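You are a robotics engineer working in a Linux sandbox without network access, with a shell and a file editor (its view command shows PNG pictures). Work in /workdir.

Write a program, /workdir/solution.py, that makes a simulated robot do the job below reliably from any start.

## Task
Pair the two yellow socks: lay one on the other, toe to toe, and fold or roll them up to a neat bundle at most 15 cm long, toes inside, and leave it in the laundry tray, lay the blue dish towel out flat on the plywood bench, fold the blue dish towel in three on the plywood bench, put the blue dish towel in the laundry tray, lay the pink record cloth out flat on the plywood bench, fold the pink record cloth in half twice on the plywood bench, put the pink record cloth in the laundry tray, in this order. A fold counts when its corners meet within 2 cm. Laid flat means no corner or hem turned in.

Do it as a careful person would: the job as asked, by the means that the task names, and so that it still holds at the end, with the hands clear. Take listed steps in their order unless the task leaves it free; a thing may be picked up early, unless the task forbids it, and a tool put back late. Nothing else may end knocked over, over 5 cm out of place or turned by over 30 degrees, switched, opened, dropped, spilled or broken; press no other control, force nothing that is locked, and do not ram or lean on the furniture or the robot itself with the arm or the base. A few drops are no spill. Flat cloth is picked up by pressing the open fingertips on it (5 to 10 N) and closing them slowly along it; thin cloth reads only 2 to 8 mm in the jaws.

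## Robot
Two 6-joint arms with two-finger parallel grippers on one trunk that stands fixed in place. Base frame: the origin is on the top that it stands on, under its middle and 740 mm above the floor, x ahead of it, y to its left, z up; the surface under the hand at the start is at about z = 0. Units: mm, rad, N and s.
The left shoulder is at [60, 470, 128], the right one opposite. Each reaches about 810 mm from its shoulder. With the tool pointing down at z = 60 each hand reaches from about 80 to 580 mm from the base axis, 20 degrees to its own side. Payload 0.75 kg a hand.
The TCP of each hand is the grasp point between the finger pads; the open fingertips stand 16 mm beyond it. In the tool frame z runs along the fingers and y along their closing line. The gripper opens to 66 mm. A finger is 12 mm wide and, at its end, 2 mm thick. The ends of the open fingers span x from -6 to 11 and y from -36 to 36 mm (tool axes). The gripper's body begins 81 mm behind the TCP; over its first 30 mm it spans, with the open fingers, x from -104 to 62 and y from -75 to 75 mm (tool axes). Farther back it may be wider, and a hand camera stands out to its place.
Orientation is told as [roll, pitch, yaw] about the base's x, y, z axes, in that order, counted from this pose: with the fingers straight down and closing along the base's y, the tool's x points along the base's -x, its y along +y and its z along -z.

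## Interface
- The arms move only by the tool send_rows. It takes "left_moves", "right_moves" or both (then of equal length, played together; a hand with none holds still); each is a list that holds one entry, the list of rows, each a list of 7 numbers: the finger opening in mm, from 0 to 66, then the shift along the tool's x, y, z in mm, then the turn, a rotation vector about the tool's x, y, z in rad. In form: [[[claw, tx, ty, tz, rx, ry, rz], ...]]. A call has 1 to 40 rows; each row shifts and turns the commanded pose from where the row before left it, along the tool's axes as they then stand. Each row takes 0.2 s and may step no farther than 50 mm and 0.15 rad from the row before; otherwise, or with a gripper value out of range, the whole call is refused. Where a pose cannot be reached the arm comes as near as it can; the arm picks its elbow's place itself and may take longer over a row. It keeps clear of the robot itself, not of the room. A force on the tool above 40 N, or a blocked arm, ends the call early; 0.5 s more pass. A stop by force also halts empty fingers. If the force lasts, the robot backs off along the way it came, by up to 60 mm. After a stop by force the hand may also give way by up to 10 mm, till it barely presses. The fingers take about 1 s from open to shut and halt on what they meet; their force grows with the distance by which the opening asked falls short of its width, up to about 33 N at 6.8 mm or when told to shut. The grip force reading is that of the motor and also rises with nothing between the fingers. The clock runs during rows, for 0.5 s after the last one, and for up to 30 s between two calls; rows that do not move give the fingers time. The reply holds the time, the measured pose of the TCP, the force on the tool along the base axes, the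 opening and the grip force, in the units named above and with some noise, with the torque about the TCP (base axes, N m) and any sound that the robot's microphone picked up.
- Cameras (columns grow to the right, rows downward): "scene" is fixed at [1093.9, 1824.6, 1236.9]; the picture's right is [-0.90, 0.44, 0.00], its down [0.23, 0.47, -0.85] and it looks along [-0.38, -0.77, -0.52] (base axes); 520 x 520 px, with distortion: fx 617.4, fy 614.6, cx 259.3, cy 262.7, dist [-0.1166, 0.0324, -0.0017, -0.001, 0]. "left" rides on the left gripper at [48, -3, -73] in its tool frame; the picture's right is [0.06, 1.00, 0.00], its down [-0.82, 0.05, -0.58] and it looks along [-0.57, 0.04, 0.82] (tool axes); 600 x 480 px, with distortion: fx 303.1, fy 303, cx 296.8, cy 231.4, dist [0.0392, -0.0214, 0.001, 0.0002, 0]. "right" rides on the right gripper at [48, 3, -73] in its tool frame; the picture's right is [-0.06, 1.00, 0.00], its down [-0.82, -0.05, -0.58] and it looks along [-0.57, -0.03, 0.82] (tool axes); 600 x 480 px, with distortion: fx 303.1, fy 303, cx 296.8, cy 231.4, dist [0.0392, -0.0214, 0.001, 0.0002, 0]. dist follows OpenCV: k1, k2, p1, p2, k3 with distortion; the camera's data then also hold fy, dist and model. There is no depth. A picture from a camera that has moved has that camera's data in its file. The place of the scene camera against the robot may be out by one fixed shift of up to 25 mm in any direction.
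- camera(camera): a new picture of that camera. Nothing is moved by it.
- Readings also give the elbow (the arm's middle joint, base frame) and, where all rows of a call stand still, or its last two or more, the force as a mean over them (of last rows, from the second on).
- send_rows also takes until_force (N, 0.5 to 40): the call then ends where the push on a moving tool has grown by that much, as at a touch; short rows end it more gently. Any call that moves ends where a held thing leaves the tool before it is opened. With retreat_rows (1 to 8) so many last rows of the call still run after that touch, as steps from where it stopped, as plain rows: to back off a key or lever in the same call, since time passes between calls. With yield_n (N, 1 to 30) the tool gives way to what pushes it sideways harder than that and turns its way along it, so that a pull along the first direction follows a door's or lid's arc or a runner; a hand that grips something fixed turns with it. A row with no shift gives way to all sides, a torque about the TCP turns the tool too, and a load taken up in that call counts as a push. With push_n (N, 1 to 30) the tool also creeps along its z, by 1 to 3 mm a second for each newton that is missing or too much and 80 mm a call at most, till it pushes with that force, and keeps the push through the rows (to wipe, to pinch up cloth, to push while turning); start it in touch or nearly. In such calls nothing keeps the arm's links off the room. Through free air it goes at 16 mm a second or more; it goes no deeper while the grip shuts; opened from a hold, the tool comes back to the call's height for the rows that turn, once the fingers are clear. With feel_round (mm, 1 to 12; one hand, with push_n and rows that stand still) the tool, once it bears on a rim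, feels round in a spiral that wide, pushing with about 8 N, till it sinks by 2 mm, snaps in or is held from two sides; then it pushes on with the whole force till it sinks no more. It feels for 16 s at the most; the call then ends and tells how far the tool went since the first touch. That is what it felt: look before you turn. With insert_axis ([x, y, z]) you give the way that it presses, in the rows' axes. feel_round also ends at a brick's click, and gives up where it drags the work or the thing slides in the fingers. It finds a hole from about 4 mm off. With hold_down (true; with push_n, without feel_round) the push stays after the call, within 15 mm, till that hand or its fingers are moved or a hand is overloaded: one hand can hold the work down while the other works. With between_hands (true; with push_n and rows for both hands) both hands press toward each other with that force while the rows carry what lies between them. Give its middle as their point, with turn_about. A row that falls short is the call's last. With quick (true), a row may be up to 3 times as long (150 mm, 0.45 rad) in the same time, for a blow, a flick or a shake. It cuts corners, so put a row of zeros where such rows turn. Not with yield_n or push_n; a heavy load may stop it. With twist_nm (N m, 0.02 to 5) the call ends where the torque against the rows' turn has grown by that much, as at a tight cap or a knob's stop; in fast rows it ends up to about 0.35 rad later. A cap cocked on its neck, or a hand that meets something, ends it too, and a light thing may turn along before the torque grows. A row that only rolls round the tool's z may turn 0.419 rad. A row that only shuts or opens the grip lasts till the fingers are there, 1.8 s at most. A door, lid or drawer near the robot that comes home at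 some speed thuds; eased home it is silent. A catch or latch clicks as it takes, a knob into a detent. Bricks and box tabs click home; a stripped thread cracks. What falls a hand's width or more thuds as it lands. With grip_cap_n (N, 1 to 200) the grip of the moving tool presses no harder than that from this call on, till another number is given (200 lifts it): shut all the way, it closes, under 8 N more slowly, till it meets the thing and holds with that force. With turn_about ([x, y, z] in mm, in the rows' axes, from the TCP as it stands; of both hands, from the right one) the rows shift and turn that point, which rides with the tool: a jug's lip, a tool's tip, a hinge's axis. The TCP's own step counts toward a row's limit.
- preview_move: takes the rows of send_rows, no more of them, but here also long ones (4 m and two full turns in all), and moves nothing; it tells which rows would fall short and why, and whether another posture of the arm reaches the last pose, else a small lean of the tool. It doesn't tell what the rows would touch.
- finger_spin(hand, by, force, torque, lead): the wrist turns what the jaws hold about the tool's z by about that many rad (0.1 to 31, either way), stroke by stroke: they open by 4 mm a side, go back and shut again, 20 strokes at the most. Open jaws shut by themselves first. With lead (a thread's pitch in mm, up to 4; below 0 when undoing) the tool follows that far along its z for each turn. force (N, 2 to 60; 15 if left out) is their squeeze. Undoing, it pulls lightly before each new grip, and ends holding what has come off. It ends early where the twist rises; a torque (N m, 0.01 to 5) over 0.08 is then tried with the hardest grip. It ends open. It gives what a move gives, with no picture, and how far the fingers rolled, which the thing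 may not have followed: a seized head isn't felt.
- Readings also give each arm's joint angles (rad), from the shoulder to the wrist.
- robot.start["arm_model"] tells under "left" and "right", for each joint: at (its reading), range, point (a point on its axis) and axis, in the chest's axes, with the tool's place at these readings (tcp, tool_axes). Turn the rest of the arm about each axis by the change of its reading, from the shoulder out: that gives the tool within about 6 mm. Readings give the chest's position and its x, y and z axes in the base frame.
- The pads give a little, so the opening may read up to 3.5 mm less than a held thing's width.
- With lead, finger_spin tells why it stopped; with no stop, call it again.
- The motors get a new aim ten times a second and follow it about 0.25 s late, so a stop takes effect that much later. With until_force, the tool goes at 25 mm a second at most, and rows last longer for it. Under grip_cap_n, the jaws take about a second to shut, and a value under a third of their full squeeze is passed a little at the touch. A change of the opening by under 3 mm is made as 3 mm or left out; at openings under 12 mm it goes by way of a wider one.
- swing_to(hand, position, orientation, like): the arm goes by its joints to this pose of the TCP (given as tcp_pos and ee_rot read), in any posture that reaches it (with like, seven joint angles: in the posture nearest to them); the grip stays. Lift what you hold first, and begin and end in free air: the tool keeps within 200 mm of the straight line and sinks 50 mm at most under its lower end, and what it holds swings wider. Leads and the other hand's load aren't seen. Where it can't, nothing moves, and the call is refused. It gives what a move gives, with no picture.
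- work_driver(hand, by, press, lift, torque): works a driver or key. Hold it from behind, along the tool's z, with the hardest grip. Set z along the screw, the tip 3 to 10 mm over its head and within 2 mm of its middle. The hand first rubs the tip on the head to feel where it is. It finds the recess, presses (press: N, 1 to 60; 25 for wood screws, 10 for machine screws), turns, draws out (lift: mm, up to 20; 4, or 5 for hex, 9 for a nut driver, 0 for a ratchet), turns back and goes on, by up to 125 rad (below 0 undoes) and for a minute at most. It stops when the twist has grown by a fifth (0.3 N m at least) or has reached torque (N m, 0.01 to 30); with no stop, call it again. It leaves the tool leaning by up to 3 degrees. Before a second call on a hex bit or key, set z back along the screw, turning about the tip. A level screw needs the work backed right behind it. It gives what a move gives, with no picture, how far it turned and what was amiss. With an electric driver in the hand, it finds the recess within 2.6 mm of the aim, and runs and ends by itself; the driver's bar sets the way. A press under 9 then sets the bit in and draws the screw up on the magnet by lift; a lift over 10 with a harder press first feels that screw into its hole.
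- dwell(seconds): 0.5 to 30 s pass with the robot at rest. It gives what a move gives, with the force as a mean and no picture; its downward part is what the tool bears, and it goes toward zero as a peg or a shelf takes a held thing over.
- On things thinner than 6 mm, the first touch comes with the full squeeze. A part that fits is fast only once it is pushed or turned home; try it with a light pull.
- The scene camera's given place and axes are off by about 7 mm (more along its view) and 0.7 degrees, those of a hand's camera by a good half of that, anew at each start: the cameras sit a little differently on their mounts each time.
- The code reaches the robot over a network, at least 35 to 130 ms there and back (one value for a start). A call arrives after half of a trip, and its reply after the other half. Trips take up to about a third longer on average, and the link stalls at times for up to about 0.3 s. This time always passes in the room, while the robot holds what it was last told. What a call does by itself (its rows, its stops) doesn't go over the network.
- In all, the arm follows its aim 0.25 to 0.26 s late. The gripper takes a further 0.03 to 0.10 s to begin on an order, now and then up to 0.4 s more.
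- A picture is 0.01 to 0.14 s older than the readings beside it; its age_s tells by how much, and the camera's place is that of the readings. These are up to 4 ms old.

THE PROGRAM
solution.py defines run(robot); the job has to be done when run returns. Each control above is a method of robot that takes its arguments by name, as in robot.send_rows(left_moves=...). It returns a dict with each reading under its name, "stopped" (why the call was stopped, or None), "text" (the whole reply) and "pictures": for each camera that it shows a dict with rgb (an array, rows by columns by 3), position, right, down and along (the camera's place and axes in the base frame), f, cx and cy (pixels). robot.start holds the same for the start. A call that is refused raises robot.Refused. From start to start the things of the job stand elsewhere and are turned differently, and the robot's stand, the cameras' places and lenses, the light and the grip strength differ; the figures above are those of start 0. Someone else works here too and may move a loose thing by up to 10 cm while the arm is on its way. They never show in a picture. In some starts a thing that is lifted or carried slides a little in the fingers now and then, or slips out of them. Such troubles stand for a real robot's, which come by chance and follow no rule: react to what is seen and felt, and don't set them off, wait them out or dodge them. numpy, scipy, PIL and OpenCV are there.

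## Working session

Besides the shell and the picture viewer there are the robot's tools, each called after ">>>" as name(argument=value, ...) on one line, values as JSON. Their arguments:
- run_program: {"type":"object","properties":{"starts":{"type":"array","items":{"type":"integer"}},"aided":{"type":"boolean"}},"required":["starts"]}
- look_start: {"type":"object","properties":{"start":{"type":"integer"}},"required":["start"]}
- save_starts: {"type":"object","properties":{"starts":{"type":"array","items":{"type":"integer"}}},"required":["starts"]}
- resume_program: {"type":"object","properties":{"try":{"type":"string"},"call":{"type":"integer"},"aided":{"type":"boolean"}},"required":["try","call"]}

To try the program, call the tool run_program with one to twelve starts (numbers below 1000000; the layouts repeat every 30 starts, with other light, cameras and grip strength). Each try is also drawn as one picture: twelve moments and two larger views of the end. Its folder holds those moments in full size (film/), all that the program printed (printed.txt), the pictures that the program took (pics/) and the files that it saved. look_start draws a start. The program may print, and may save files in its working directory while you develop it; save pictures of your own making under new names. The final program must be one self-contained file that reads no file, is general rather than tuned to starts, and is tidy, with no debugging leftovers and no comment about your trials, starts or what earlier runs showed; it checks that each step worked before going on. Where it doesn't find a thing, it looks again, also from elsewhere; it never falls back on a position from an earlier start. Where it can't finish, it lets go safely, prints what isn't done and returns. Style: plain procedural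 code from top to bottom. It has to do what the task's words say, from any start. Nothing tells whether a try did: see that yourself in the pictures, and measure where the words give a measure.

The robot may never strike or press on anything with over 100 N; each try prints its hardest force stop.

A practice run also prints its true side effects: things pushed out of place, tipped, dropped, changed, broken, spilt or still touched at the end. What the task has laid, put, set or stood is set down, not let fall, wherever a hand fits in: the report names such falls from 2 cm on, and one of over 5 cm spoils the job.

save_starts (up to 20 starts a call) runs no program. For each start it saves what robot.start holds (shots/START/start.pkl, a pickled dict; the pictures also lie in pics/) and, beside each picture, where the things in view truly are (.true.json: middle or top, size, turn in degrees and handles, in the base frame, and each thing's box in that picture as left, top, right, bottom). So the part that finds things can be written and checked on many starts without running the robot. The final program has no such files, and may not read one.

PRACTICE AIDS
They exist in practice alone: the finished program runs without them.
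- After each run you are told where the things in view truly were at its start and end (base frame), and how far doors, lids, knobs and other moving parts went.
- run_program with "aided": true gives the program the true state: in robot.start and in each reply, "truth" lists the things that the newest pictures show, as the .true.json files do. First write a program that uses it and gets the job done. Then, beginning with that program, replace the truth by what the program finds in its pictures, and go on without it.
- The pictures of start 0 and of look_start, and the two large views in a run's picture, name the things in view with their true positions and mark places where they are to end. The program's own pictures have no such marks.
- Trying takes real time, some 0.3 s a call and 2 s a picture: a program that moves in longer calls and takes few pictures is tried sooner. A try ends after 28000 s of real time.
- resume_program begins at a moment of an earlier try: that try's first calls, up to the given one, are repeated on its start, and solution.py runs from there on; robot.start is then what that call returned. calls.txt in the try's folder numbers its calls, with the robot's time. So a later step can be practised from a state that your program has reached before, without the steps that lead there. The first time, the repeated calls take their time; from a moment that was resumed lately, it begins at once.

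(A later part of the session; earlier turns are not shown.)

```bash
cd /workdir/dev; cat f_sock.py; cat g_run.py; cat z_dev.py x_common.py x6.py build.py x8.py x7.py
```

```text
# ---------------------------------------------------------------- the socks

SOCK_DEPTH, PAIR_DEPTH, SOCK_HEIGHT = 40.0, 46.0, 5.0
NEAR_LANE, FAR_LANE = 175.0, 390.0


def find_socks(pics):
    """The socks, told apart even where they just touch; one patch only where they overlap."""
    found = find('yellow', pics, SOCK_HEIGHT, 2)
    if sum(s['area'] for s in found) < 30000 and len(found) == 1:
        found = find('yellow', survey(), SOCK_HEIGHT, 2)
    whole = found[0]
    room = ndimage.distance_transform_edt(whole['mask']) * CELL
    for waist in range(6, 34, 3) if len(found) == 1 and whole['area'] > 33000 else ():
        labels, count = ndimage.label(room > waist)
        cores = 1 + np.argsort(-np.bincount(labels.ravel())[1:])[:2]
        if count > 1 and (labels == cores[1]).sum() > 30:
            first, second = (ndimage.distance_transform_edt(labels != k) for k in cores)
            return [{**whole, **shape_of(whole['mask'] & part, whole['known'])} for part in (first <= second, first > second)]
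    return found


def ends_of(shape):
    """By hand, the end of a long thing on its side and the way from there into the thing; None for a heap."""
    line, body = shape['line'], GRID[shape['mask']]
    tips = [shape['centre']]
    for turn in range(3):
        tips.append(line[np.linalg.norm(line - tips[-1], axis=1).argmax()])
    if norm(tips[-1] - tips[-2]) < 260:
        return None
    ends = []
    for tip in sorted(tips[-2:], key=lambda p: -p[1]):
        near = body[np.linalg.norm(body - tip, axis=1) < 140]
        inward = unit(near.mean(0) - tip)
        for turn in range(3):
            along = near @ inward - (near @ inward).min()
            first, second = (near[np.abs(along - depth) < 18].mean(0) for depth in (36, 80))
            inward = unit(second - first)
        ends.append((first - (first @ inward - (near @ inward).min()) * inward, inward))
    return dict(zip(HANDS, ends))


def deep_in(end, depth):
    return end[0] + depth * end[1], end[1]


def bend_of(shape):
    """The middle of a flat sock at its heel, and the way in which the heel juts out."""
    ends = ends_of(shape)
    normal = across(unit(ends['left'][0] - ends['right'][0]))
    off = (shape['line'] - ends['left'][0]) @ normal
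    heel = np.abs(off).argmax()
    bulge = normal * np.sign(off[heel])
    return shape['line'][off * np.sign(off[heel]) > abs(off[heel]) - 6].mean(0) - 40 * bulge, bulge


def lies_across(sock):
    """Whether a sock lies stretched out from left to right."""
    ends = ends_of(sock)
    return bool(ends) and ends['left'][0][1] - ends['right'][0][1] > 265 and 18000 < sock['area'] < 34000


def is_flat(sock, slack=0.0):
    """Whether a sock lies stretched out from left to right, with no twist in it."""
    if not lies_across(sock) or sock['area'] < 23500 - 500 * slack:
        return False
    room = ndimage.distance_transform_edt(sock['mask']) * CELL
    labels = ndimage.label(room > 25 - slack)[0]
    cores = [set(labels[np.linalg.norm(GRID - deep_in(end, 55)[0], axis=-1) < 25]) - {0} for end in ends_of(sock).values()]
    return bool(cores[0] & cores[1])


def ribbing(pic, end):
    """How clearly a picture shows lengthwise ribs, about 8 mm apart, near the end of a sock."""
    steps = np.arange(-32, 32) * 0.8
    along, over = np.meshgrid(*[np.fft.fftfreq(64, 0.8)] * 2, indexing='ij')
    ribs = (np.abs(np.hypot(along, over) - 0.125) < 0.03) & (np.abs(along) < 0.7 * np.abs(over))
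    peaks = []
    for depth in (18, 32):
        flat = end[0] + (depth + steps[:, None, None]) * end[1] + steps[None, :, None] * across(end[1])
        u, v = project(pic, np.dstack([flat, np.full((64, 64), SOCK_HEIGHT)]))
        rgb = cv2.remap(pic['rgb'].astype(np.float32), u, v, cv2.INTER_LINEAR) + 2
        grey = np.log(rgb[..., :2].sum(-1))
        inside = ndimage.binary_erosion(likeness(cv2.GaussianBlur(rgb, (0, 0), 2), pic['hand'], 'yellow') > 0, iterations=3)
        fine = np.clip(grey - cv2.GaussianBlur(grey, (0, 0), 3), -0.05, 0.05) * inside
        peaks.append(np.abs(np.fft.fft2(fine * np.outer(np.hanning(64), np.hanning(64))))[ribs].max())
    return max(peaks)


def toe_hand(sock):
    """The hand on whose side the toe lies: the other end shows the ribs of the cuff."""
    ends = ends_of(sock)
    views = stances({h: deep_in(end, 25) for h, end in ends.items()}, dict.fromkeys(HANDS, 0.0))
    ribs = {pic['hand']: ribbing(pic, ends[pic['hand']]) for pic in look({h: backed(p, 150) for h, p in views.items()})}
    t = min(D['truth']['yellow sock'], key=lambda t: norm(xy(t['centre']) - sock['centre']))  #DEV
    log('RES ribs', {h: round(float(v), 1) for h, v in ribs.items()}, 'true toe', min(HANDS, key=lambda h: norm(ends[h][0] - xy(t['own_corners'][0]))))  #DEV
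    return min(ribs, key=ribs.get)


def cuff_of(sock):
    """The end of a sock that shows the ribs of the cuff, however it lies; None if none does."""
    if ends_of(sock):
        return ends_of(sock)[other(toe_hand(sock))]
    pic, line = look_at(sock['centre'])[0], sock['line']
    ends = np.array([(line[i], across(unit(line[(i + 8) % len(line)] - line[i - 8]))) for i in range(0, len(line), 5)])
    ribs = ndimage.uniform_filter1d([ribbing(pic, end) for end in ends], 5, mode='wrap')
    at, inward = ndimage.uniform_filter1d(ends, 5, axis=0, mode='wrap')[ribs.argmax()]
    log('RES cuff', at, inward, ribs.max().round(1), np.median(ribs).round(1))  #DEV
    return (at, unit(inward)) if ribs.max() > 8.5 else None


def move_sock(sock, goals, bulge, z):
    """Lifts a sock by both ends and lays them on the goals, turning it over if its heel should jut the other way."""
    ends = ends_of(sock)
    over = np.pi * np.sign(bulge[0]) * (bend_of(sock)[1] @ bulge < 0)
    turns = {h: wrap(angle_of(goals[h][1]) - angle_of(ends[h][1])) - SIDE[h] * over for h in HANDS}
    grips = {h: off_rim(deep_in(ends[h], SOCK_DEPTH), 58) for h in HANDS}
    if None in grips.values():
        trail_sock(sock, FAR_LANE, 'left')
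        return False
    if not take(sock, grips, turns, 58, top=15):
        return False
    depths = {h: norm(grips[h][0] - ends[h][0]) for h in HANDS}
    places = {h: moved_to(h, deep_in(goals[h], depths[h])[0], z, turns[h]) for h in HANDS}

    def stage(off, height):
        return {h: raised(shifted(p, off * bulge), z + height) for h, p in places.items()}
    legs = [{**stage(off, height), 'speed': 150} for off, height in ((85, 100), (50, 55), (8, 16))]
    if not set_down(hoist(stage(100, 140)) + [{'rows': 2}] + legs, places, 34):
        return False
    stroke({h: deep_in(goals[h], depths[h] + 15) for h in HANDS}, z)
    return True


def trail_sock(sock, lane, side, shun=None):
    """Draws a sock out along a lane toward a hand's side: by its cuff, or by a tip away from the places to shun."""
    cuff = cuff_of(sock) if shun is None else None
    grip = cuff and off_rim(deep_in(cuff, SOCK_DEPTH))
    if not grip or min(effort(h, grip) for h in HANDS) == np.inf:
        grip = best_tip(sock, HANDS, shun or ())[1]
    hand = 'left' if effort('left', grip) < 2 else handier(grip)
    goal = vec(lane, SIDE[side] * (min(215, tray_edge() - 40) if hand == side else 145))
    trail(sock, hand, grip, goal, vec(0, 385 * SIDE[side]), 315)
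    return goal


def gap_between(a, b):
    """How far each cell of the second patch lies from the first."""
    return ndimage.distance_transform_edt(~a['mask'])[b['mask']] * CELL


def stack_socks(pics):
    """Lays one sock flat in the middle of the bench and the other on it, toe to toe; returns the pair and its toe side."""
    toe, last, slack = None, vec(0, 0), 0.0
    for attempt in range(24):
        socks = sorted(find_socks(pics), key=lambda s: (is_flat(s, slack) and s['centre'][0] > NEAR_LANE + 60, s['centre'][0]))
        base, second = socks[-1], socks[0]
        shun = [last] if attempt % 4 == 3 else None
        note(f"socks {[(int(s['area']), is_flat(s, slack), s['centre'].round(0).tolist()) for s in socks]} toe {toe}", 'sock')  #DEV
        if len(socks) == 1:
            lane = FAR_LANE if base['line'][:, 0].min() < NEAR_LANE + 30 else NEAR_LANE
            toe, last = None, trail_sock(base, lane, 'left', [last])
        elif not is_flat(base, slack):
            toe, last, slack = None, trail_sock(base, FAR_LANE, 'left', shun), slack + 2
        else:
            toe = toe or toe_hand(base)
            ends, (bend, bulge) = ends_of(base), bend_of(base)
            middle = (ends['left'][0] + ends['right'][0]) / 2
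            turn = wrap(np.pi / 2 - angle_of(ends['left'][0] - ends['right'][0]))
            goal = vec(FAR_LANE - 40 * np.sign(bulge[0]), min(40 * SIDE[toe], tray_edge() - 225))
            if norm(goal - middle) + 100 * abs(turn) > (60 if gap_between(base, second).min() > 30 else 25):
                goals = {h: (goal + turned(at - middle, turn), turned(inward, turn)) for h, (at, inward) in ends.items()}
                toe = toe if move_sock(base, goals, turned(bulge, turn), 8) else None
            elif not lies_across(second) or toe_hand(second) != toe:
                last = trail_sock(second, NEAR_LANE, other(toe), shun)
            elif move_sock(second, ends, bulge, 12):
                pair = find('yellow', overview(), 8.0)[0]
                note(f"paired {pair['area']} {base['area']} {(gap_between(base, pair) > 22).sum() * 4}", 'sock')  #DEV
                if lies_on(pair, base):
                    return pair, toe
                toe = None
        pics = overview(60)
    raise GiveUp('the socks do not lie on each other')


def lies_on(pair, base):
    """Whether two socks together cover little more than the lower one did."""
    return ends_of(pair) is not None and (gap_between(base, pair) > 22).sum() * CELL ** 2 < 600


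def fold_socks(pair, toe):
    """Folds the feet onto the legs and the cuffs over the feet; returns the bundle, or what came of it."""
    for attempt in range(4):
        ends = ends_of(pair)
        if not ends:
            break
        grip, cuff = deep_in(ends[toe], PAIR_DEPTH), ends[other(toe)][0]
        leg = unit(cuff - bend_of(pair)[0])
        turn = wrap(angle_of(leg) - angle_of(grip[1]))
        if take(pair, {toe: grip}, {toe: turn}, 64, 15, 4.0):
            flip({toe: moved_to(toe, cuff - (PAIR_DEPTH + 40) * leg, 20, turn)}, 40)
        pair = find('yellow', overview(), 14.0)[0]
        note(f"foot folded {size_of(pair)}", 'sock')  #DEV
    for attempt in range(4):
        width, length = size_of(pair)
        if not (width < 125 and 175 < length < 255):
            break
        grip, behind = end_grip(pair, -leg, PAIR_DEPTH)
        hand = other(toe)
        if take(pair, {hand: grip}, {hand: 0.0}, 64, 25, 4.0):
            goal = grip[0] + (behind - PAIR_DEPTH + 18) * grip[1]
            if flip({hand: moved_to(hand, goal, 28)}, 40):
                stroke({hand: (goal - 18 * grip[1], -grip[1])}, 30)
        pair = find('yellow', overview(), 22.0)[0]
        note(f"bundle {size_of(pair)}", 'sock')  #DEV
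    return pair


def is_bundle(shape):
    width, length = size_of(shape)
    return width < 122 and length < 140 and np.linalg.norm(shape['line'][:, None] - shape['line'], axis=-1).max() < 152


def pair_socks(pics):
    """Makes a bundle of the socks and puts it in the tray; begins anew where a step comes out badly."""
    for attempt in range(TUNE['tries']):
        pair, toe = stack_socks(pics)
        bundle = fold_socks(pair, toe)
        if is_bundle(bundle):
            bundle = put_in_tray(bundle, 85, 88, 15.0, 50)
            note(f"in tray {size_of(bundle)} {beyond_rim(bundle['line'], S['tray']).max():.0f}", 'sock')  #DEV
            if is_bundle(bundle) and lies_in_tray(bundle):
                return
        pics = survey()
    raise GiveUp('the socks do not stay in a bundle')


# ---------------------------------------------------------------- the job

def run(robot):
    to_do = ['the socks, paired, in the tray', 'the dish towel, folded, in the tray', 'the record cloth, folded, in the tray']
    begin(robot)
    try:
        pics = survey()
        calibrate(pics)
        learn_bench(pics)
        find_tray(pics)
        heap = find(TOWEL['colour'], pics, 12.0)[0]['centre']
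        park(RECORD_CLOTH, pics)
        pair_socks(overview(60))
        to_do.pop(0)
        for cloth, place in ((TOWEL, heap), (RECORD_CLOTH, PARKING)):
            fold_away(cloth, look_at(place))
            to_do.pop(0)
    except (GiveUp, robot.Refused) as reason:
        print('Stopped: %s. Not done: %s.' % (reason, '; '.join(to_do)))
        put_down(HANDS)
    move({h: raised(S['aim'][h], 260) for h in HANDS}, {h: rest(h) for h in HANDS})

import time, pickle
np.set_printoptions(precision=2, suppress=True, linewidth=200)
D = dict(n=0, t=time.time(), f=open('log.txt', 'w'), pics=[], truth={})
def log(*a):
    print(*a, file=D['f'], flush=True)
KNOWN=('time_s','left_','right_','chest','left joints','right joints')
def trace_move(hands, sent, n):
    r = S['last']; D['n'] += 1
    log(f"[{D['n']}] rows={n} t={r['time_s']} real={time.time()-D['t']:.0f} {r['stopped'] or ''}", *[l for l in r['text'].split('\n') if not l.startswith(KNOWN)],
        *[f"| {h[0]} {where(h)[:3].round(0)} {where(h)[3:]} lag{(read_pose(h)[0]-sent[h][0]).round(0)} Fz={r[h+'_contact_force'][2]} op={r[h+'_opening']}/{r[h+'_gripper_force']}" for h in hands])
    keep_truth(r)
    if r['time_s'] > D.get('cap', 1e9): raise SystemError('time cap')
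def keep_truth(r):
    for t in r.get('truth') or []:
        D['truth'].setdefault(t['name'], [])
    seen = {}
    for t in r.get('truth') or []: seen.setdefault(t['name'], []).append(t)
    D['truth'].update(seen)
def trace_snap(hand, r):
    D['n'] += 1; keep_truth(r); log(f"[{D['n']}] cam {hand}")
def truth(name, k=0):
    return [v for n, v in D['truth'].items() if name in n][0][k]
def tlog(name):
    for n, v in D['truth'].items():
        if name in n:
            for t in v: log('    TRUE', n, 'c', t['centre'], 'own', t['own_corners'], 'open', t['lies_open'], 'top', t['top_z'])
def keep(tag, pics):
    D['pics'].append(1)
    with open(f"v{len(D['pics']):03d}_{tag}.pkl", 'wb') as f:
        pickle.dump(dict(pics=[dict({k: v for k, v in p.items() if isinstance(k, str)}, rgb=cv2.imencode('.png', p['rgb'])[1]) for p in pics], truth=dict(D['truth']), n=D['n'], n0=D.get('n0', 0),
                     S={k: v for k, v in S.items() if k not in ('robot', 'last', 'free')}), f)

import traceback
TUNE = dict(flap=40, over=14, inset=55, arc=1.0, scoop=(2.0, 38), tries=1)
RNG = np.random.default_rng(int(time.time() * 1000) % 100000)
def probe(tag, grips, top):
    if top or not grips or not D['truth']: return
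    snap(list(grips)[0]); allc = np.array([c for n, v in D['truth'].items() if 'cloth' in n or 'towel' in n for t in v for c in t['own_corners']])
    out = []
    for h, (at, inward) in grips.items():
        d = allc[:, :2] - at; near = np.argsort(np.linalg.norm(d + 50 * inward, axis=1))[:2]
        out.append(h[0] + ' ' + ' '.join(f"({-d[k] @ inward:.0f},{d[k] @ across(inward):.0f},{allc[k, 2]:.0f})" for k in near if norm(d[k] + 50 * inward) < 70))
    log('RES probe', tag, *out)
def run(robot):
    try: main(robot)
    except Exception: log(traceback.format_exc()); log('RES crashed', traceback.format_exc().split('\n')[-2]); print('crashed, see log')
    log('RES end wall', time.strftime('%H:%M:%S'))
def setup(robot):
    begin(robot); keep_truth(robot.start)
    pics = survey(); calibrate(pics); learn_bench(pics); keep('survey', pics); find_tray(pics)
    return int(np.argmin([norm(vec(*c) - xy(truth('laundry')['centre'])) for c in REF])), pics
def corners(name): return np.array(truth(name)['own_corners'])
def xy(t): return vec(*t[:2])
def state(h): return f"{S['last'][h+'_opening']}/{S['last'][h+'_gripper_force']}"
def note(tag, name):
    log('RES', tag, 'view', len(D['pics']), 't', S['last']['time_s'], *[f"{np.array(t['own_corners']).astype(int).tolist()} open {t['lies_open']} top {t['top_z']} size {t.get('size')}" for n, v in D['truth'].items() if name in n for t in v])
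def judge(tag, shape):
    box = box_of(shape, vec(1, 0)); c = box.reshape(4, 2)
    off = [(xy(p) - min(c, key=lambda q: norm(q - xy(p)))).round(0).astype(int).tolist() for p in corners(shape['colour'])]
    note(f"{tag} sides {np.array(sides_of(box)).round(0).tolist()} off {off}", shape['colour'])
def dump(h, p, goal, z=50):
    T = stance(h, p, bearing(h, p)); travel({h: raised(T, 110)}); sweep_up({h: T}, {h: vec(0, 0)}, 60, 40, 0, 7)
    carry({h: pose(p, 260, S['aim'][h][3]), 'speed': 400}, {h: pose(goal, 300, 0), 'speed': 400}, {h: pose(goal, z, 0), 'speed': 300}); let_go([h], 60)
def clear_socks():
    for t in list(D['truth']['yellow sock']):
        p = (xy(t['neck']) + xy(t['own_corners'][1])) / 2 if t['lies_open'] > 0.9 else xy(t['centre']); dump('left', p, in_tray(85, 90))
def restore(robot):
    import base64
    key = min(STATE, key=lambda k: norm(STATE[k][1] - vec(*robot.start['left_tcp_pos'], *robot.start['right_tcp_pos'])) + abs(STATE[k][2] - robot.start['time_s']))
    old, D['truth'], D['n0'], pics = pickle.loads(base64.b64decode(STATE[key][0])); log('RES restored', key, 'wall', time.strftime('%H:%M:%S'))
    for p in pics: p['rgb'] = cv2.imdecode(p['rgb'], 1)
    S.clear(); S.update(old); S.update(robot=robot, last=robot.start)
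    f = np.full((480, 600), 255, np.uint8)
    for o in FINGER_OUTLINES: cv2.fillPoly(f, [np.array(o)], 0)
    S['free'] = dict(left=f, right=f); return key, pics
def peek(tag, hands=HANDS):
    for h in hands:
        D['k'] = D.get('k', 0) + 1
        im = np.ascontiguousarray(snap(h)['rgb'][60:330, 130:460, ::-1])
        cv2.putText(im, f"{tag} {h[0]} {state(h)} z{where(h)[2]:.0f}", (3, 14), 0, 0.5, (0, 0, 255), 1); cv2.imwrite(f"p{D['k']:03d}.png", im)
def main(robot):
    s, pics = setup(robot); D['cap'] = 440
    layouts = (19, 20, 23, 24, 3, 8, 16, 27, 6, 14, 10, 11); k = layouts.index(s) if s in layouts else 0
    TUNE.update(flap=(34, 44)[k % 2], inset=(48, 65)[k // 2 % 2], scoop=((2.0, 34), (3.5, 44), (3.5, 34), (2.0, 44))[(k + k // 4) % 4]); log('RES', s, TUNE)
    order = 'pb' if k else 'bp'
    if order[0] != 'p': park(RECORD_CLOTH, pics)
    clear_socks()
    D['lay'] = k < 2
    for k in order:
        try:
            fold_away(TOWEL if k == 'b' else RECORD_CLOTH, look_at(xy(truth('blue' if k == 'b' else 'pink')['centre'])))
            log('RES done', k, S['last']['time_s'])
        except GiveUp as e:
            log('RES gaveup', k, e); put_down(HANDS); overview()
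            t = truth('blue' if k == 'b' else 'pink')
            if beyond_rim(xy(t['centre']), S['tray']) > -60: dump('left', xy(t['centre']), in_tray(85, -20))
import sys,pickle,numpy as np,glob,os,json,base64,re,cv2
parts=[a for a in sys.argv[1:] if '=' not in a]
if len(parts)==1: parts='a_arm b_cam d_see c_hand e_cloth f_sock z_dev x_common'.split()+parts
opt=dict(a.split('=',1) for a in sys.argv[1:] if '=' in a)
src=''.join(open(f'/workdir/dev/{p}.py').read() for p in parts)
src+='\nREF='+open('/workdir/dev/ref.json').read()+'\n'
if 'state' in opt:
    st={}
    for key in opt['state'].split(','):
        run,v=key.split(':'); f=sorted(glob.glob(f'/workdir/runs/{run}/v*.pkl'))[int(v)-1 if int(v)>0 else int(v)]
        d=pickle.load(open(f,'rb')); n=d['n']+d.get('n0',0)
        t=[float(l.split()[1]) for l in open(f'/workdir/runs/{run}/calls.txt') if l.split()[0]==str(n)]
        st[key]=(base64.b64encode(pickle.dumps((d['S'],d['truth'],n,[]))),np.r_[d['S']['sent']['left'][0],d['S']['sent']['right'][0]].round().tolist(),t[0]); print(key,'resume at call',n,t)
    src+='STATE='+repr(st)+'\n'
if 'tune' in opt: src+='TUNE.update('+opt['tune']+')\n'
open('/workdir/solution.py','w').write(src)
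def main(robot):
    key, pics = restore(robot); TUNE.update(lax=1); log('RES', TUNE)
    cloth = RECORD_CLOTH
    shape = find('pink', overview(60))[0]
    for way, share, hands, size in cloth['folds'][TUNE.get('first', 0):TUNE.get('last', 9)]:
        shape = fold(shape, way, share, hands); has_size(shape, size)
    if TUNE.get('last', 9) > 2:
        has_size(put_in_tray(shape, *cloth['place']), size)
def main(robot):
    s, pics = setup(robot); global has_size; has_size = lambda *a: True; log('RES', s)
    import sys
    if 'blue' in sys.argv:
        sh = find('blue', overview())[0]
        lay(TOWEL, sh, *best_hold(TOWEL, sh, 0, []))
        for w in (1, -1): fold_in_three(sh, vec(w, 0))
        put_in_tray(find('pink', pics)[0], 85, 88, 15.0, 50)
    if 'pink' in sys.argv:
        sh = find('pink', overview())[0]; lay(RECORD_CLOTH, sh, *best_hold(RECORD_CLOTH, sh, 0, [vec(0, 0)]))
        sh, held = flatten(RECORD_CLOTH, sh)
        fold_in_half(sh)
    if 'half' in sys.argv:
        sh = find('pink', overview())[0]; fold_over(sh); put_in_tray(sh, 85, -52, 2.0, 36)
    if 'sock' in sys.argv: clear_socks(); pair_socks(overview(60))
```

```bash
cd /workdir/dev; cat fl.py; python3 fl.py 028 pink 2>&1 | cut -c1-260 | head -90
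```

```text
"""fold results: fl.py RUN [pink|blue]"""
import re,glob,sys,numpy as np,ast
want=sys.argv[2] if len(sys.argv)>2 else None
for d in sorted(glob.glob('/workdir/runs/%s_start*'%sys.argv[1]),key=lambda d:int(d.split('start')[1])):
    if len(sys.argv)>3 and d.split('start')[1] not in sys.argv[3].split(','): continue
    L=[l for l in open(d+'/log.txt') if l.startswith('RES')]; print('==',d.split('_')[-1]); prev=None; tr=''; col=None
    for i,l in enumerate(L):
        w=l.split()
        if w[1]=='try': tr=' '.join(w[2:])
        if w[1]=='flatten':
            col='blue' if '"blue"' in l else col
        if w[1] in ('fold','over','size','laid','hang','scooped','in','bundle','shut','undone','ridge'):
            m=re.search(r'view (\d+) t (\S+) (\[\[.*?\]\]) open (\S+) top (\S+)',l)
            if not m: print('  ',l[:100]); continue
            c=np.array(ast.literal_eval(m.group(3))); p=re.findall(r'F=(\S+) -> (\S+)',' '.join(L[i-1:i]))
            sp=max(np.linalg.norm((a-b)[:2]) for a in c for b in c)
            if w[1]=='fold' and float(m.group(4))>0.7: col='blue' if sp>420 else 'pink'
            if w[1] in('bundle',): col='sock'
            if want and col!=want: continue
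            head=l[4:].split(' view')[0]; head=re.sub(r'array|\.0|\s+(?=\s)','',head); show=str(c.tolist()).replace(' ','')
            if w[1]=='fold': head='fold '+re.sub(r"[^-0-9 ]","",head.split('here')[1]); prev=c; p=[]
            if w[1]=='size': head=head.split(' sides')[0]; p=[]
            if w[1]=='ridge': continue
            if w[1] in('shut','undone'):
                show='d'+str((c-prev)[:,:2].tolist()).replace(' ','')
                head=w[1]+(' ['+tr+'] '+' '.join(f'{a}>{c_} {b}' for a,b,c_ in re.findall(r"F=(\S+) (\S+) F2=([-\d.]+)",l)) if w[1]=='shut' else ''); p=[]
            print('  ',head[:80],' '.join('/'.join(x) for x in p),'v'+m.group(1),show,'top',m.group(5)[:-2],('spread %.0f'%sp if sp<100 else ''))
== start109
== start110
   fold   0 0  0 0  v22 [[462,169,1],[248,148,10],[284,-116,1],[473,-92,1]] top 44 
   laid  v22 [[232,192,10],[234,187,11],[242,-78,3],[234,-71,5]] top 11 
   size [129.95 268. ] fill 0.99  v25 [[228,190,11],[231,185,12],[236,-76,3],[229,-68,5]] top 12 
   fold   0 0  v26 [[229,192,10],[231,188,12],[266,-58,14],[253,-58,18]] top 43 
   over [ 2. -6.]  v26 [[229,192,11],[231,188,12],[262,68,49],[249,67,52]] top 81 
   laid [303.21 157.99]  v26 [[228,193,8],[229,189,8],[238,219,15],[237,204,7]] top 20 spread 31
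   size [132. 150.] fill 0.93  v29 [[224,189,4],[226,184,5],[235,218,8],[226,195,4]] top 19 spread 35
   scooped 15.0/2.0/33.1 v32 [[234,196,8],[236,192,9],[248,207,31],[239,201,28]] top 46 spread 19
   size [141.19 2422] fill 0.86  v36 [[388,207,1],[394,216,1],[435,442,5],[428,443,5]] top 39 
== start123
   fold   0 2  0 0  v25 [[224,151,1],[230,-110,1],[443,-105,9],[427,150,1]] top 39 
   laid  v25 [[250,209,1],[230,-51,3],[227,-67,1],[225,197,1]] top 15 
   size [130. 276.] fill 0.98  v28 [[243,210,1],[224,-49,3],[222,-64,1],[221,195,1]] top 14 
   fold   -2 2  v29 [[239,207,1],[257,-36,20],[258,-56,31],[217,193,1]] top 46 
   over [ 2. -2.]  v29 [[239,212,1],[259,99,66],[261,73,80],[217,193,1]] top 89 
   laid [3004 181.57]  v29 [[238,216,1],[254,219,28],[247,209,25],[216,194,1]] top 31 spread 45
   size [133.99 148. ] fill 0.90  v31 [[237,247,1],[245,259,13],[242,249,17],[216,224,1]] top 30 spread 45
   scooped 14.6/2.3/32.4 v34 [[246,219,39],[250,211,56],[239,194,64],[215,203,2]] top 64 spread 36
   size [144.77 212.92] fill 0.75  v37 [[524,423,5],[523,436,11],[518,439,16],[488,248,30]] top 54 
== start126
   fold   0 2  0 0  v13 [[463,156,1],[254,152,10],[257,-113,9],[463,-104,1]] top 43 
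   laid  v13 [[232,184,2],[236,181,11],[234,-84,10],[236,-81,1]] top 11 
   size [132. 267.87] fill 10  v16 [[226,183,2],[231,180,11],[229,-82,10],[231,-79,1]] top 11 
   fold   0 0  v17 [[227,180,2],[231,176,11],[262,-72,8],[268,-59,18]] top 30 
   over [ 4. -4.]  v17 [[227,180,2],[231,176,11],[261,65,43],[301,-38,1]] top 68 
   laid [302. 160.]  v17 [[226,181,2],[230,178,11],[258,208,5],[330,17,1]] top 31 
   size [131.98 197.56] fill 0.84  v20 [[227,177,2],[230,174,11],[257,205,1],[328,14,1]] top 27 
== start128
   fold   -2 2  -2 0  v35 [[231,-110,12],[433,-131,3],[457,134,1],[248,149,11]] top 42 
   laid  v35 [[233,-63,20],[225,-69,1],[225,196,7],[229,194,14]] top 20 
   size [133.2 2708] fill 0.98  v38 [[224,-59,19],[215,-64,1],[223,196,8],[226,194,14]] top 19 
   fold   2 2  v39 [[239,-54,33],[251,-64,23],[228,188,8],[230,183,14]] top 36 
   over [ 6. -12.]  v39 [[235,75,69],[255,54,52],[228,188,8],[230,183,14]] top 74 
   laid [303.56 158.21]  v39 [[229,188,2],[229,183,7],[226,188,1],[225,184,2]] top 29 spread 6
   size [136.61 137.79] fill 0.97  v42 [[225,199,2],[221,193,6],[224,198,1],[222,194,2]] top 23 spread 7
   scooped 19.2/1.8/32.8 v45 [[239,197,41],[237,194,46],[227,217,7],[229,212,14]] top 51 spread 25
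   size [144.3 2452] fill 0.81  v48 [[525,442,5],[528,446,26],[432,227,1],[436,228,1]] top 40 
== start130
   fold   -2 2   2 -2  v21 [[473,144,2],[266,163,10],[234,-99,1],[446,-110,10]] top 38 
   laid  v21 [[234,196,1],[229,193,9],[228,-72,1],[232,-61,1]] top 17 
   size [130. 266.] fill 0.99  v24 [[230,195,1],[226,191,7],[223,-70,1],[227,-59,1]] top 16 
   fold    2 -4  v25 [[231,196,1],[226,193,8],[246,-51,22],[249,-49,1]] top 41 
   over [ 2. -4.]  v25 [[231,196,1],[226,193,9],[238,85,73],[247,83,52]] top 85 
   laid [284.82 169. ]  v25 [[230,197,1],[227,194,11],[230,204,9],[234,180,12]] top 20 spread 24
   size [133.97 1401] fill 0.97  v28 [[227,192,1],[224,189,10],[226,199,9],[227,175,13]] top 17 spread 24
   scooped 10.3/2.7/25.3 v31 [[247,201,1],[267,190,11],[261,154,65],[239,140,50]] top 65 spread 62
   size [137.43 208.75] fill 0.79  v34 [[439,265,28],[515,370,7],[502,451,7],[480,418,11]] top 45 
== start131
   fold   2 2  0 0  v19 [[496,137,5],[549,-114,17],[366,-167,4],[321,92,1]] top 47 
   laid  v19 [[266,210,1],[269,2,2],[247,-75,1],[242,184,1]] top 17 
   size [131.41 279.82] fill 0.93  v22 [[262,210,1],[268,2,2],[241,-71,2],[239,182,1]] top 17 
   fold    0 -2  v23 [[263,211,1],[272,8,1],[279,0,65],[240,185,1]] top 66 
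   over [2. 0.]  v23 [[263,211,1],[279,81,25],[282,115,91],[240,185,1]] top 92 
   laid [298.12 161.12]  v23 [[263,211,1],[279,131,6],[257,225,1],[240,186,1]] top 24 spread 97
   size [132. 149.61] fill 0.94  v26 [[259,210,1],[281,130,4],[248,223,1],[236,184,1]] top 23 spread 99
   scooped 15.3/2.0/31.8 v29 [[255,213,1],[270,123,7],[263,202,36],[238,185,1]] top 48 spread 91
   size [140.49 244.52] fill 0.77  v33 [[477,159,8],[505,346,6],[476,416,5],[471,190,1]] top 43 
== start134
   fold   2 2   0 -2  v17 [[448,148,1],[439,-104,9],[230,-100,5],[289,150,1]] top 43 
   laid  v17 [[178,171,8],[234,-80,1],[221,-42,8],[303,195,1]] top 32 
   size [172.23 271.34] fill 0.82  v20 [[176,170,7],[229,-77,1],[217,-38,9],[294,201,1]] top 22 
   size [172.23 271.34] fill 0.82  v20 [[176,170,7],[229,-77,1],[217,-38,9],[294,201,1]] top 22 
== start136
   fold   -2 2   0 -2  v14 [[245,132,8],[449,118,1],[453,-141,3],[248,-128,9]] top 37 
   laid  v14 [[228,167,10],[229,151,8],[244,-107,1],[245,-95,11]] top 25 
   size [131.78 268.36] fill 0.96  v17 [[221,163,10],[222,148,8],[242,-107,1],[241,-95,10]] top 19 
   fold   2 0  v18 [[223,158,10],[224,143,8],[258,-49,52],[265,-47,55]] top 55 
   over [ 2. -2.]  v18 [[223,158,10],[224,143,8],[243,80,61],[258,83,73]] top 73 spread 83
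   laid [2847 137.79]  v18 [[225,164,9],[224,150,8],[234,154,12],[247,180,1]] top 42 spread 38
   size [139.46 1446] fill 0.90  v21 [[221,171,9],[219,158,7],[210,149,6],[237,189,1]] top 30 spread 48
   scooped 12.7/9.5/22.0 v24 [[232,165,16],[227,154,8],[217,139,22],[256,158,22]] top 56 spread 43
   size [163.78 186.58] fill 0.73  v27 [[532,392,11],[485,274,24],[511,387,5],[553,401,5]] top 61 
   size [287.26 411.29] fill 0.95  v53 [[177,181,2],[166,-87,8],[565,-120,1],[576,152,10]] top 12 
== start143
   fold   -2 0   0 -2  v15 [[231,-110,1],[439,-116,10],[447,147,1],[244,150,1]] top 42 
   laid  v15 [[226,-71,1],[244,-50,1],[227,198,7],[227,190,7]] top 14 
   size [1326 266.64] fill 0.99  v18 [[223,-70,1],[240,-49,1],[223,196,8],[222,187,7]] top 8 
   fold   2 0  v19 [[256,-24,61],[250,-33,25],[224,193,7],[223,184,7]] top 61 
   over [2. 0.]  v19 [[258,114,91],[273,76,47],[224,193,7],[223,185,7]] top 91 
   laid [287. 175.8]  v19 [[244,224,7],[240,190,20],[223,194,2],[222,186,2]] top 39 spread 44
   size [140.47 152.31] fill 0.89  v22 [[232,218,10],[232,183,20],[221,189,2],[220,181,2]] top 34 spread 39
   scooped 20.2/1.6/33.2 v25 [[232,189,41],[231,175,34],[219,198,6],[219,190,5]] top 47 spread 26
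   size [129.48 253.49] fill 0.65  v28 [[479,438,9],[488,414,21],[432,241,1],[465,273,1]] top 46 
== start144
   fold   0 0   2 -2  v17 [[455,147,5],[242,140,2],[242,-121,2],[457,-111,6]] top 41 
   laid  v17 [[225,195,2],[223,188,4],[222,-73,4],[225,-68,1]] top 12 
   size [132. 278.] fill 0.99  v20 [[221,193,2],[220,187,4],[215,-70,5],[218,-66,1]] top 11 
   fold   4 8  v21 [[224,190,2],[222,184,4],[242,-53,54],[275,-45,4]] top 56 
```

```bash
cd /workdir/dev; cat crop.py mos.py; ls /workdir/runs/028_start130 | head -80 | tr '\n' ' '
```

```text
"""crop.py name half scale RUN:v,... : raw picture crops round the true centre of a thing, true corners marked"""
import sys,glob; sys.path.insert(0,'/workdir/dev')
from off import *
G=parts('a_arm','b_cam','d_see'); free(G); name=sys.argv[1]; half=int(sys.argv[2]); k=float(sys.argv[3]); ims=[]
for a in sys.argv[4:]:
    run,sel=a.split(':'); fs=sorted(glob.glob(f'/workdir/runs/{run}/v*.pkl'))
    for v in sel.split(','):
        d=load(G,fs[int(v)-1]); t=[t for n,x in d['truth'].items() if name in n for t in x][0]
        for p in d['pics']:
            u,w=G['project'](p,np.array([t['centre']]+t['own_corners'],float))
            if u[0]<0: continue
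            im=cv2.getRectSubPix(p['rgb'],(2*half,2*half),(float(u[0]),float(w[0]))); im=np.clip(255*(im/255.)**0.75,0,255).astype(np.uint8)
            im=cv2.resize(im,None,fx=k,fy=k,interpolation=cv2.INTER_CUBIC)
            for i in range(1,len(u)): cv2.circle(im,(int((u[i]-u[0]+half)*k),int((w[i]-w[0]+half)*k)),2,(0,255,0),-1)
            cv2.putText(im,f"{run[4:]} v{v} {p['hand']}",(3,14),0,0.5,(0,255,0),1); ims.append(im)
tile(ims,min(len(ims),max(1,1900//ims[0].shape[1])))
"""mos.py RUN_DIR name lo hi [scale] [step]: top-view mosaics of the saved looks with the true corners"""
import sys,glob; sys.path.insert(0,'/workdir/dev')
from off import *
G=parts('a_arm','b_cam','d_see'); free(G)
def one(f,name,k,box):
    d=load(G,f); m=mosaic(G,d['pics']); m=np.clip(255*(m/255.)**0.75,0,255).astype(np.uint8)
    m=cv2.resize(m,None,fx=k,fy=k,interpolation=cv2.INTER_CUBIC)
    for n,v in d['truth'].items():
        if name in n:
            for t in v:
                for i,c in enumerate(t.get('own_corners',[])):
                    cv2.circle(m,tuple(px(G,c,k).tolist()),3,(255,0,0),1); cv2.putText(m,str(i),tuple((px(G,c,k)+[4,-3]).tolist()),0,0.4,(255,0,0),1)
    a,b=px(G,box[:2],k),px(G,box[2:],k); m=np.ascontiguousarray(m[a[1]:b[1],a[0]:b[0]])
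    cv2.putText(m,f.split('/')[-2][4:]+' '+f.split('/')[-1][:4],(3,14),0,0.5,(0,255,0),1); return m
if __name__=='__main__':
    name=sys.argv[1]; k=float(sys.argv[2]); box=[60,-330,700,330]; ims=[]
    for a in sys.argv[3:]:
        if a.startswith('box='): box=[float(v) for v in a[4:].split(',')]; continue
        run,sel=a.split(':'); fs=sorted(glob.glob(f'/workdir/runs/{run}/v*.pkl'))
        idx=[]
        for s in sel.split(','):
            if '-' in s[1:]: lo,hi=s.split('-'); idx+=list(range(int(lo),min(int(hi),len(fs))+1))
            else: idx.append(int(s) if int(s)>0 else len(fs)+1+int(s))
        ims+=[one(fs[i-1],name,k,box) for i in idx]
    tile(ims,min(len(ims),max(1,1900//ims[0].shape[1])))
calls.txt film film.png log.txt p001.png p002.png p003.png p004.png pics printed.txt solution.py v001_survey.pkl v002_look.pkl v003_find.pkl v004_look.pkl v005_look.pkl v006_find.pkl v007_look.pkl v008_look.pkl v009_look.pkl v010_find.pkl v011_look.pkl v012_look.pkl v013_find.pkl v014_look.pkl v015_look.pkl v016_look.pkl v017_find.pkl v018_look.pkl v019_look.pkl v020_find.pkl v021_look.pkl v022_look.pkl v023_look.pkl v024_find.pkl v025_look.pkl v026_look.pkl v027_look.pkl v028_find.pkl v029_look.pkl v030_look.pkl v031_look.pkl v032_look.pkl v033_look.pkl v034_find.pkl v035_look.pkl v036_look.pkl v037_find.pkl v038_look.pkl v039_look.pkl v040_look.pkl v041_find.pkl v042_look.pkl v043_look.pkl v044_look.pkl v045_find.pkl v046_look.pkl v047_look.pkl v048_look.pkl v049_look.pkl v050_find.pkl v051_look.pkl v052_look.pkl v053_look.pkl v054_look.pkl v055_find.pkl v056_look.pkl v057_look.pkl v058_look.pkl v059_find.pkl v060_look.pkl v061_look.pkl v062_look.pkl v063_look.pkl v064_find.pkl v065_look.pkl v066_look.pkl v067_look.pkl 
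```

```bash
cd /workdir/dev; python3 crop.py pink 170 1.8 028_start130:29 028_start128:43 028_start144:25 028_start110:30 028_start143:23 028_start123:32
```

```text
Traceback (most recent call last):
  File "/workdir/dev/crop.py", line 16, in <module>
    tile(ims,min(len(ims),max(1,1900//ims[0].shape[1])))
                                      ~~~^^^
IndexError: list index out of range
```

View /workdir/pics/v.png

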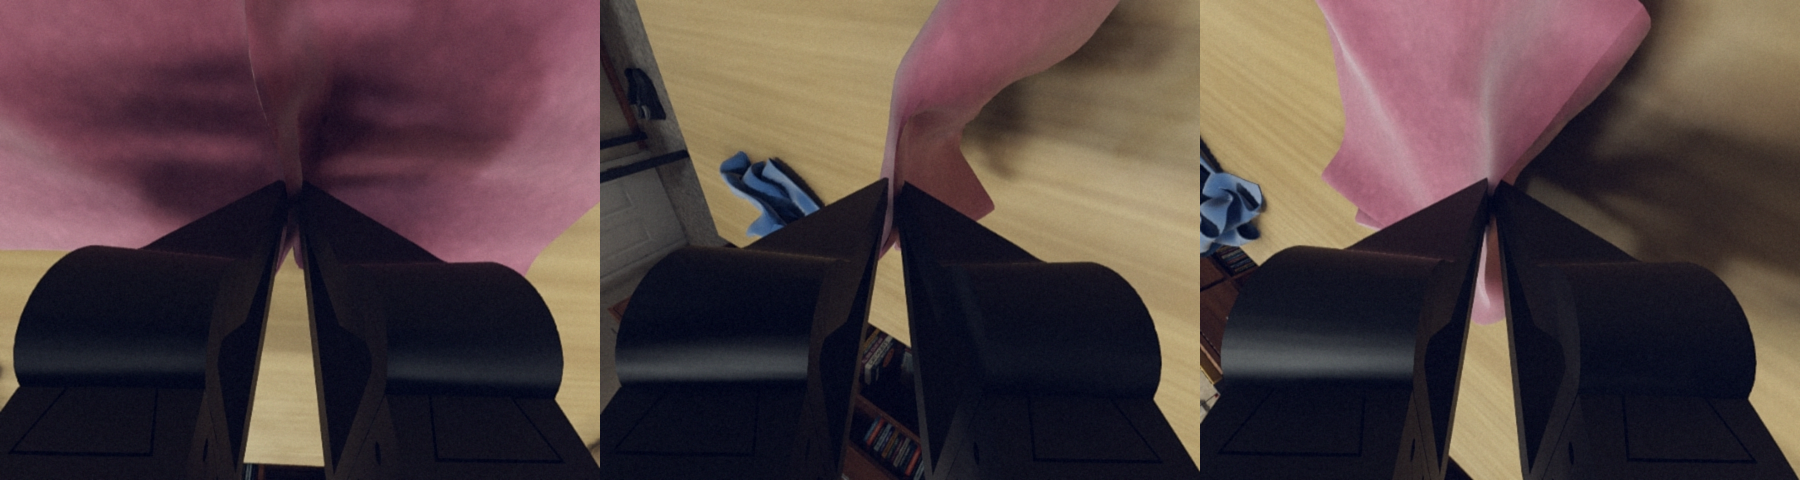

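```bash
cd /workdir/dev; python3 crop.py pink 170 1.8 028_start130:31 028_start128:45 028_start144:27 028_start110:32 028_start143:25 028_start123:34
```

```text
(no output)
```

View /workdir/pics/v.png

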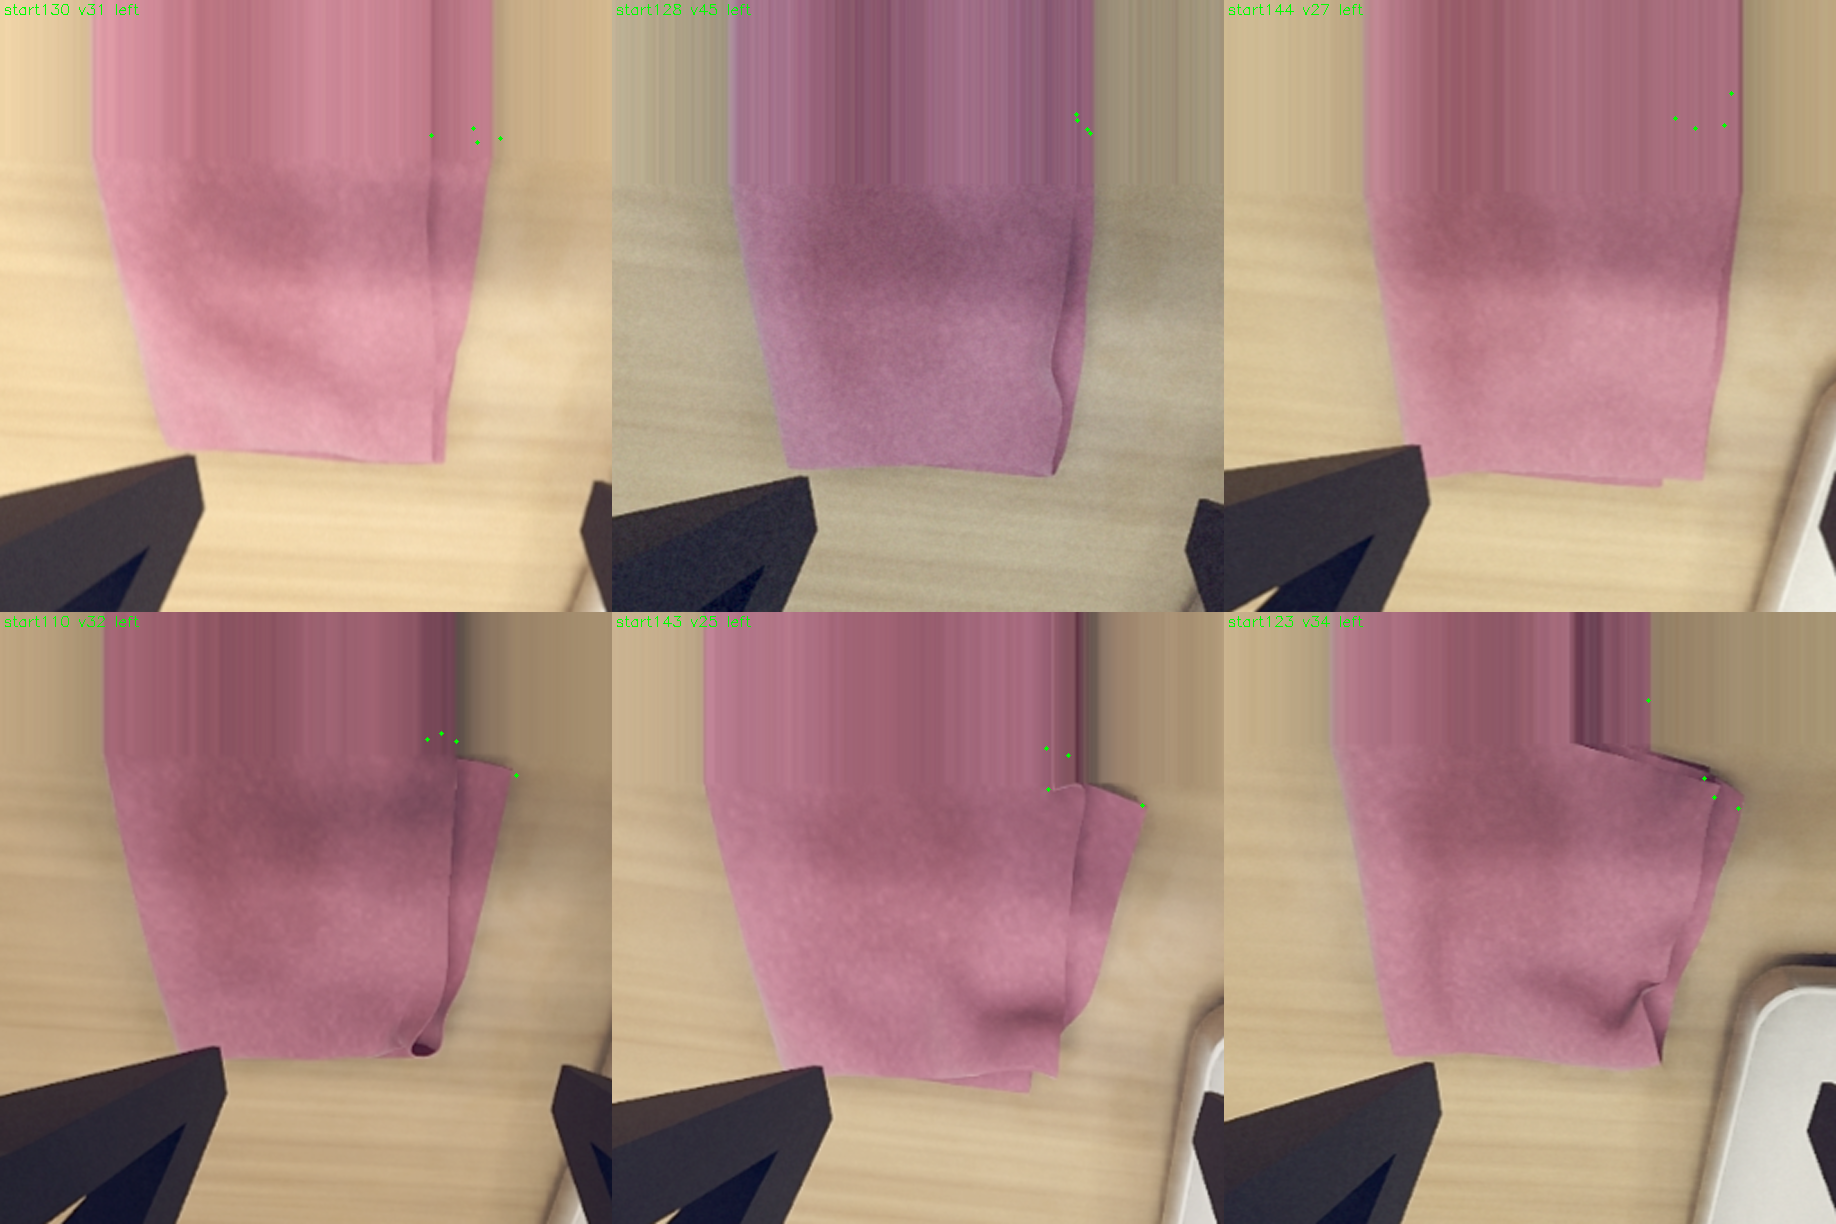

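```bash
cd /workdir/dev; cat x9.py x10.py; ls -lt --time-style=+%H:%M /workdir/runs | awk '{print $6,$7}' | awk '{split($2,a,"_"); if(a[1]!=p) print; p=a[1]}' | head -14; ls -lt --time-style=+%H:%M /workdir/pics | head -5
```

```text
def try_pinch(plans):
    """plans: hand -> (edge point, inward, outer finger's depth, opening, share of the sweep made by the outer finger, tilt, turn)"""
    T, sweep, op = {}, {}, {}
    for h, (edge, inward, outer, opening, share, tilt, turn) in plans.items():
        d = turned(inward, turn)
        mid = edge + (outer + opening / 2) * inward if not turn else edge + outer * inward
        T[h] = tilted(stance(h, mid, angle_of(d) + np.pi / 2, facing=bearing(h, mid)), tilt * d); sweep[h] = (share - 0.5) * opening * d; op[h] = opening
    travel({h: raised(p, 70) for h, p in T.items()}); move({'grip': op, **{h: raised(p, 60) for h, p in T.items()}})
    press(T, 16)
    if TUNE['more']: move({h: raised(S['aim'][h], S['aim'][h][2] - TUNE['more']) for h in T}, {'rows': 1})
    F = {h: S['last'][h + '_contact_force'][2] for h in T}; peek('on', T)
    shut = {h: shifted(S['aim'][h], sweep[h]) for h in T}; closed = dict.fromkeys(T, 0)
    ok = move({**shut, 'grip': closed, 'rows': TUNE['rows']}, {'rows': 2})
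    move({'grip': closed}, {**{h: raised(p, 45) for h, p in shut.items()}, 'speed': 60}, {'rows': 1}); peek('up', T)
    log('RES try', ok, {h: (plans[h][2:], F[h], state(h)) for h in T}, corners('pink')[:, 2])
    move({**{h: raised(p, 8) for h, p in shut.items()}, 'speed': 100}); move({'grip': dict.fromkeys(T, 40)}, {h: raised(p, 70) for h, p in shut.items()})
def main(robot):
    key, pics = restore(robot); TUNE.update(lax=1, more=0, rows=8, tilt=0.6, nostroke=1); log('RES', TUNE)
    shape = fold(find('pink', overview(60))[0], *RECORD_CLOTH['folds'][0][:3]); has_size(shape, (1, 1))
    b = box_of(shape, vec(1, 0)); X, Y = unit(b[1, 0] - b[0, 0]), unit(b[0, 1] - b[0, 0])
    ends = lambda s: dict(left=(b[0, 1] + s * (b[1, 1] - b[0, 1]), -Y), right=(b[0, 0] + s * (b[1, 0] - b[0, 0]), Y))
    e = ends(0.35); try_pinch(dict(left=(*e['left'], 5, 44, 0.5, 0, 0), right=(*e['right'], 5, 60, 1, 0, 0)))
    e = ends(0.72); try_pinch(dict(left=(*e['left'], 8, 44, 0.5, 0, 1.57), right=(*e['right'], -12, 66, 1, 0.04, 0)))
    TUNE['more'] = 6
    for s, V in ((0.3, (5, 50, 0.5, 0, 0)), (0.7, (-10, 66, 0.5, 0.03, 0))):
        try_pinch({'left' if s > 0.5 else 'right': (b[0, 0] + s * (b[0, 1] - b[0, 0]), X, *V)})
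def main(robot):
    log('RES begin wall', time.strftime('%H:%M:%S')); robot.dwell(seconds=8)
18:43 028_start128
17:47 027_start110
16:51 026_start65
16:11 025_start1
16:10 024_start0
15:50 023_start30
14:20 022_start25
13:19 021_start7
13:09 020_start7
13:00 019_start1
12:36 018_start7
12:11 017_start20
11:07 016_start2
10:52 015_start0
total 20696
-rw-r--r-- 1 agent agent 2055406 18:48 v.png
-rw-r--r-- 1 agent agent 1838056 15:55 v1.png
-rw-r--r-- 1 agent agent 1118043 13:01 w.png
-rw-r--r-- 1 agent agent 3109325 07:11 scx.png
```

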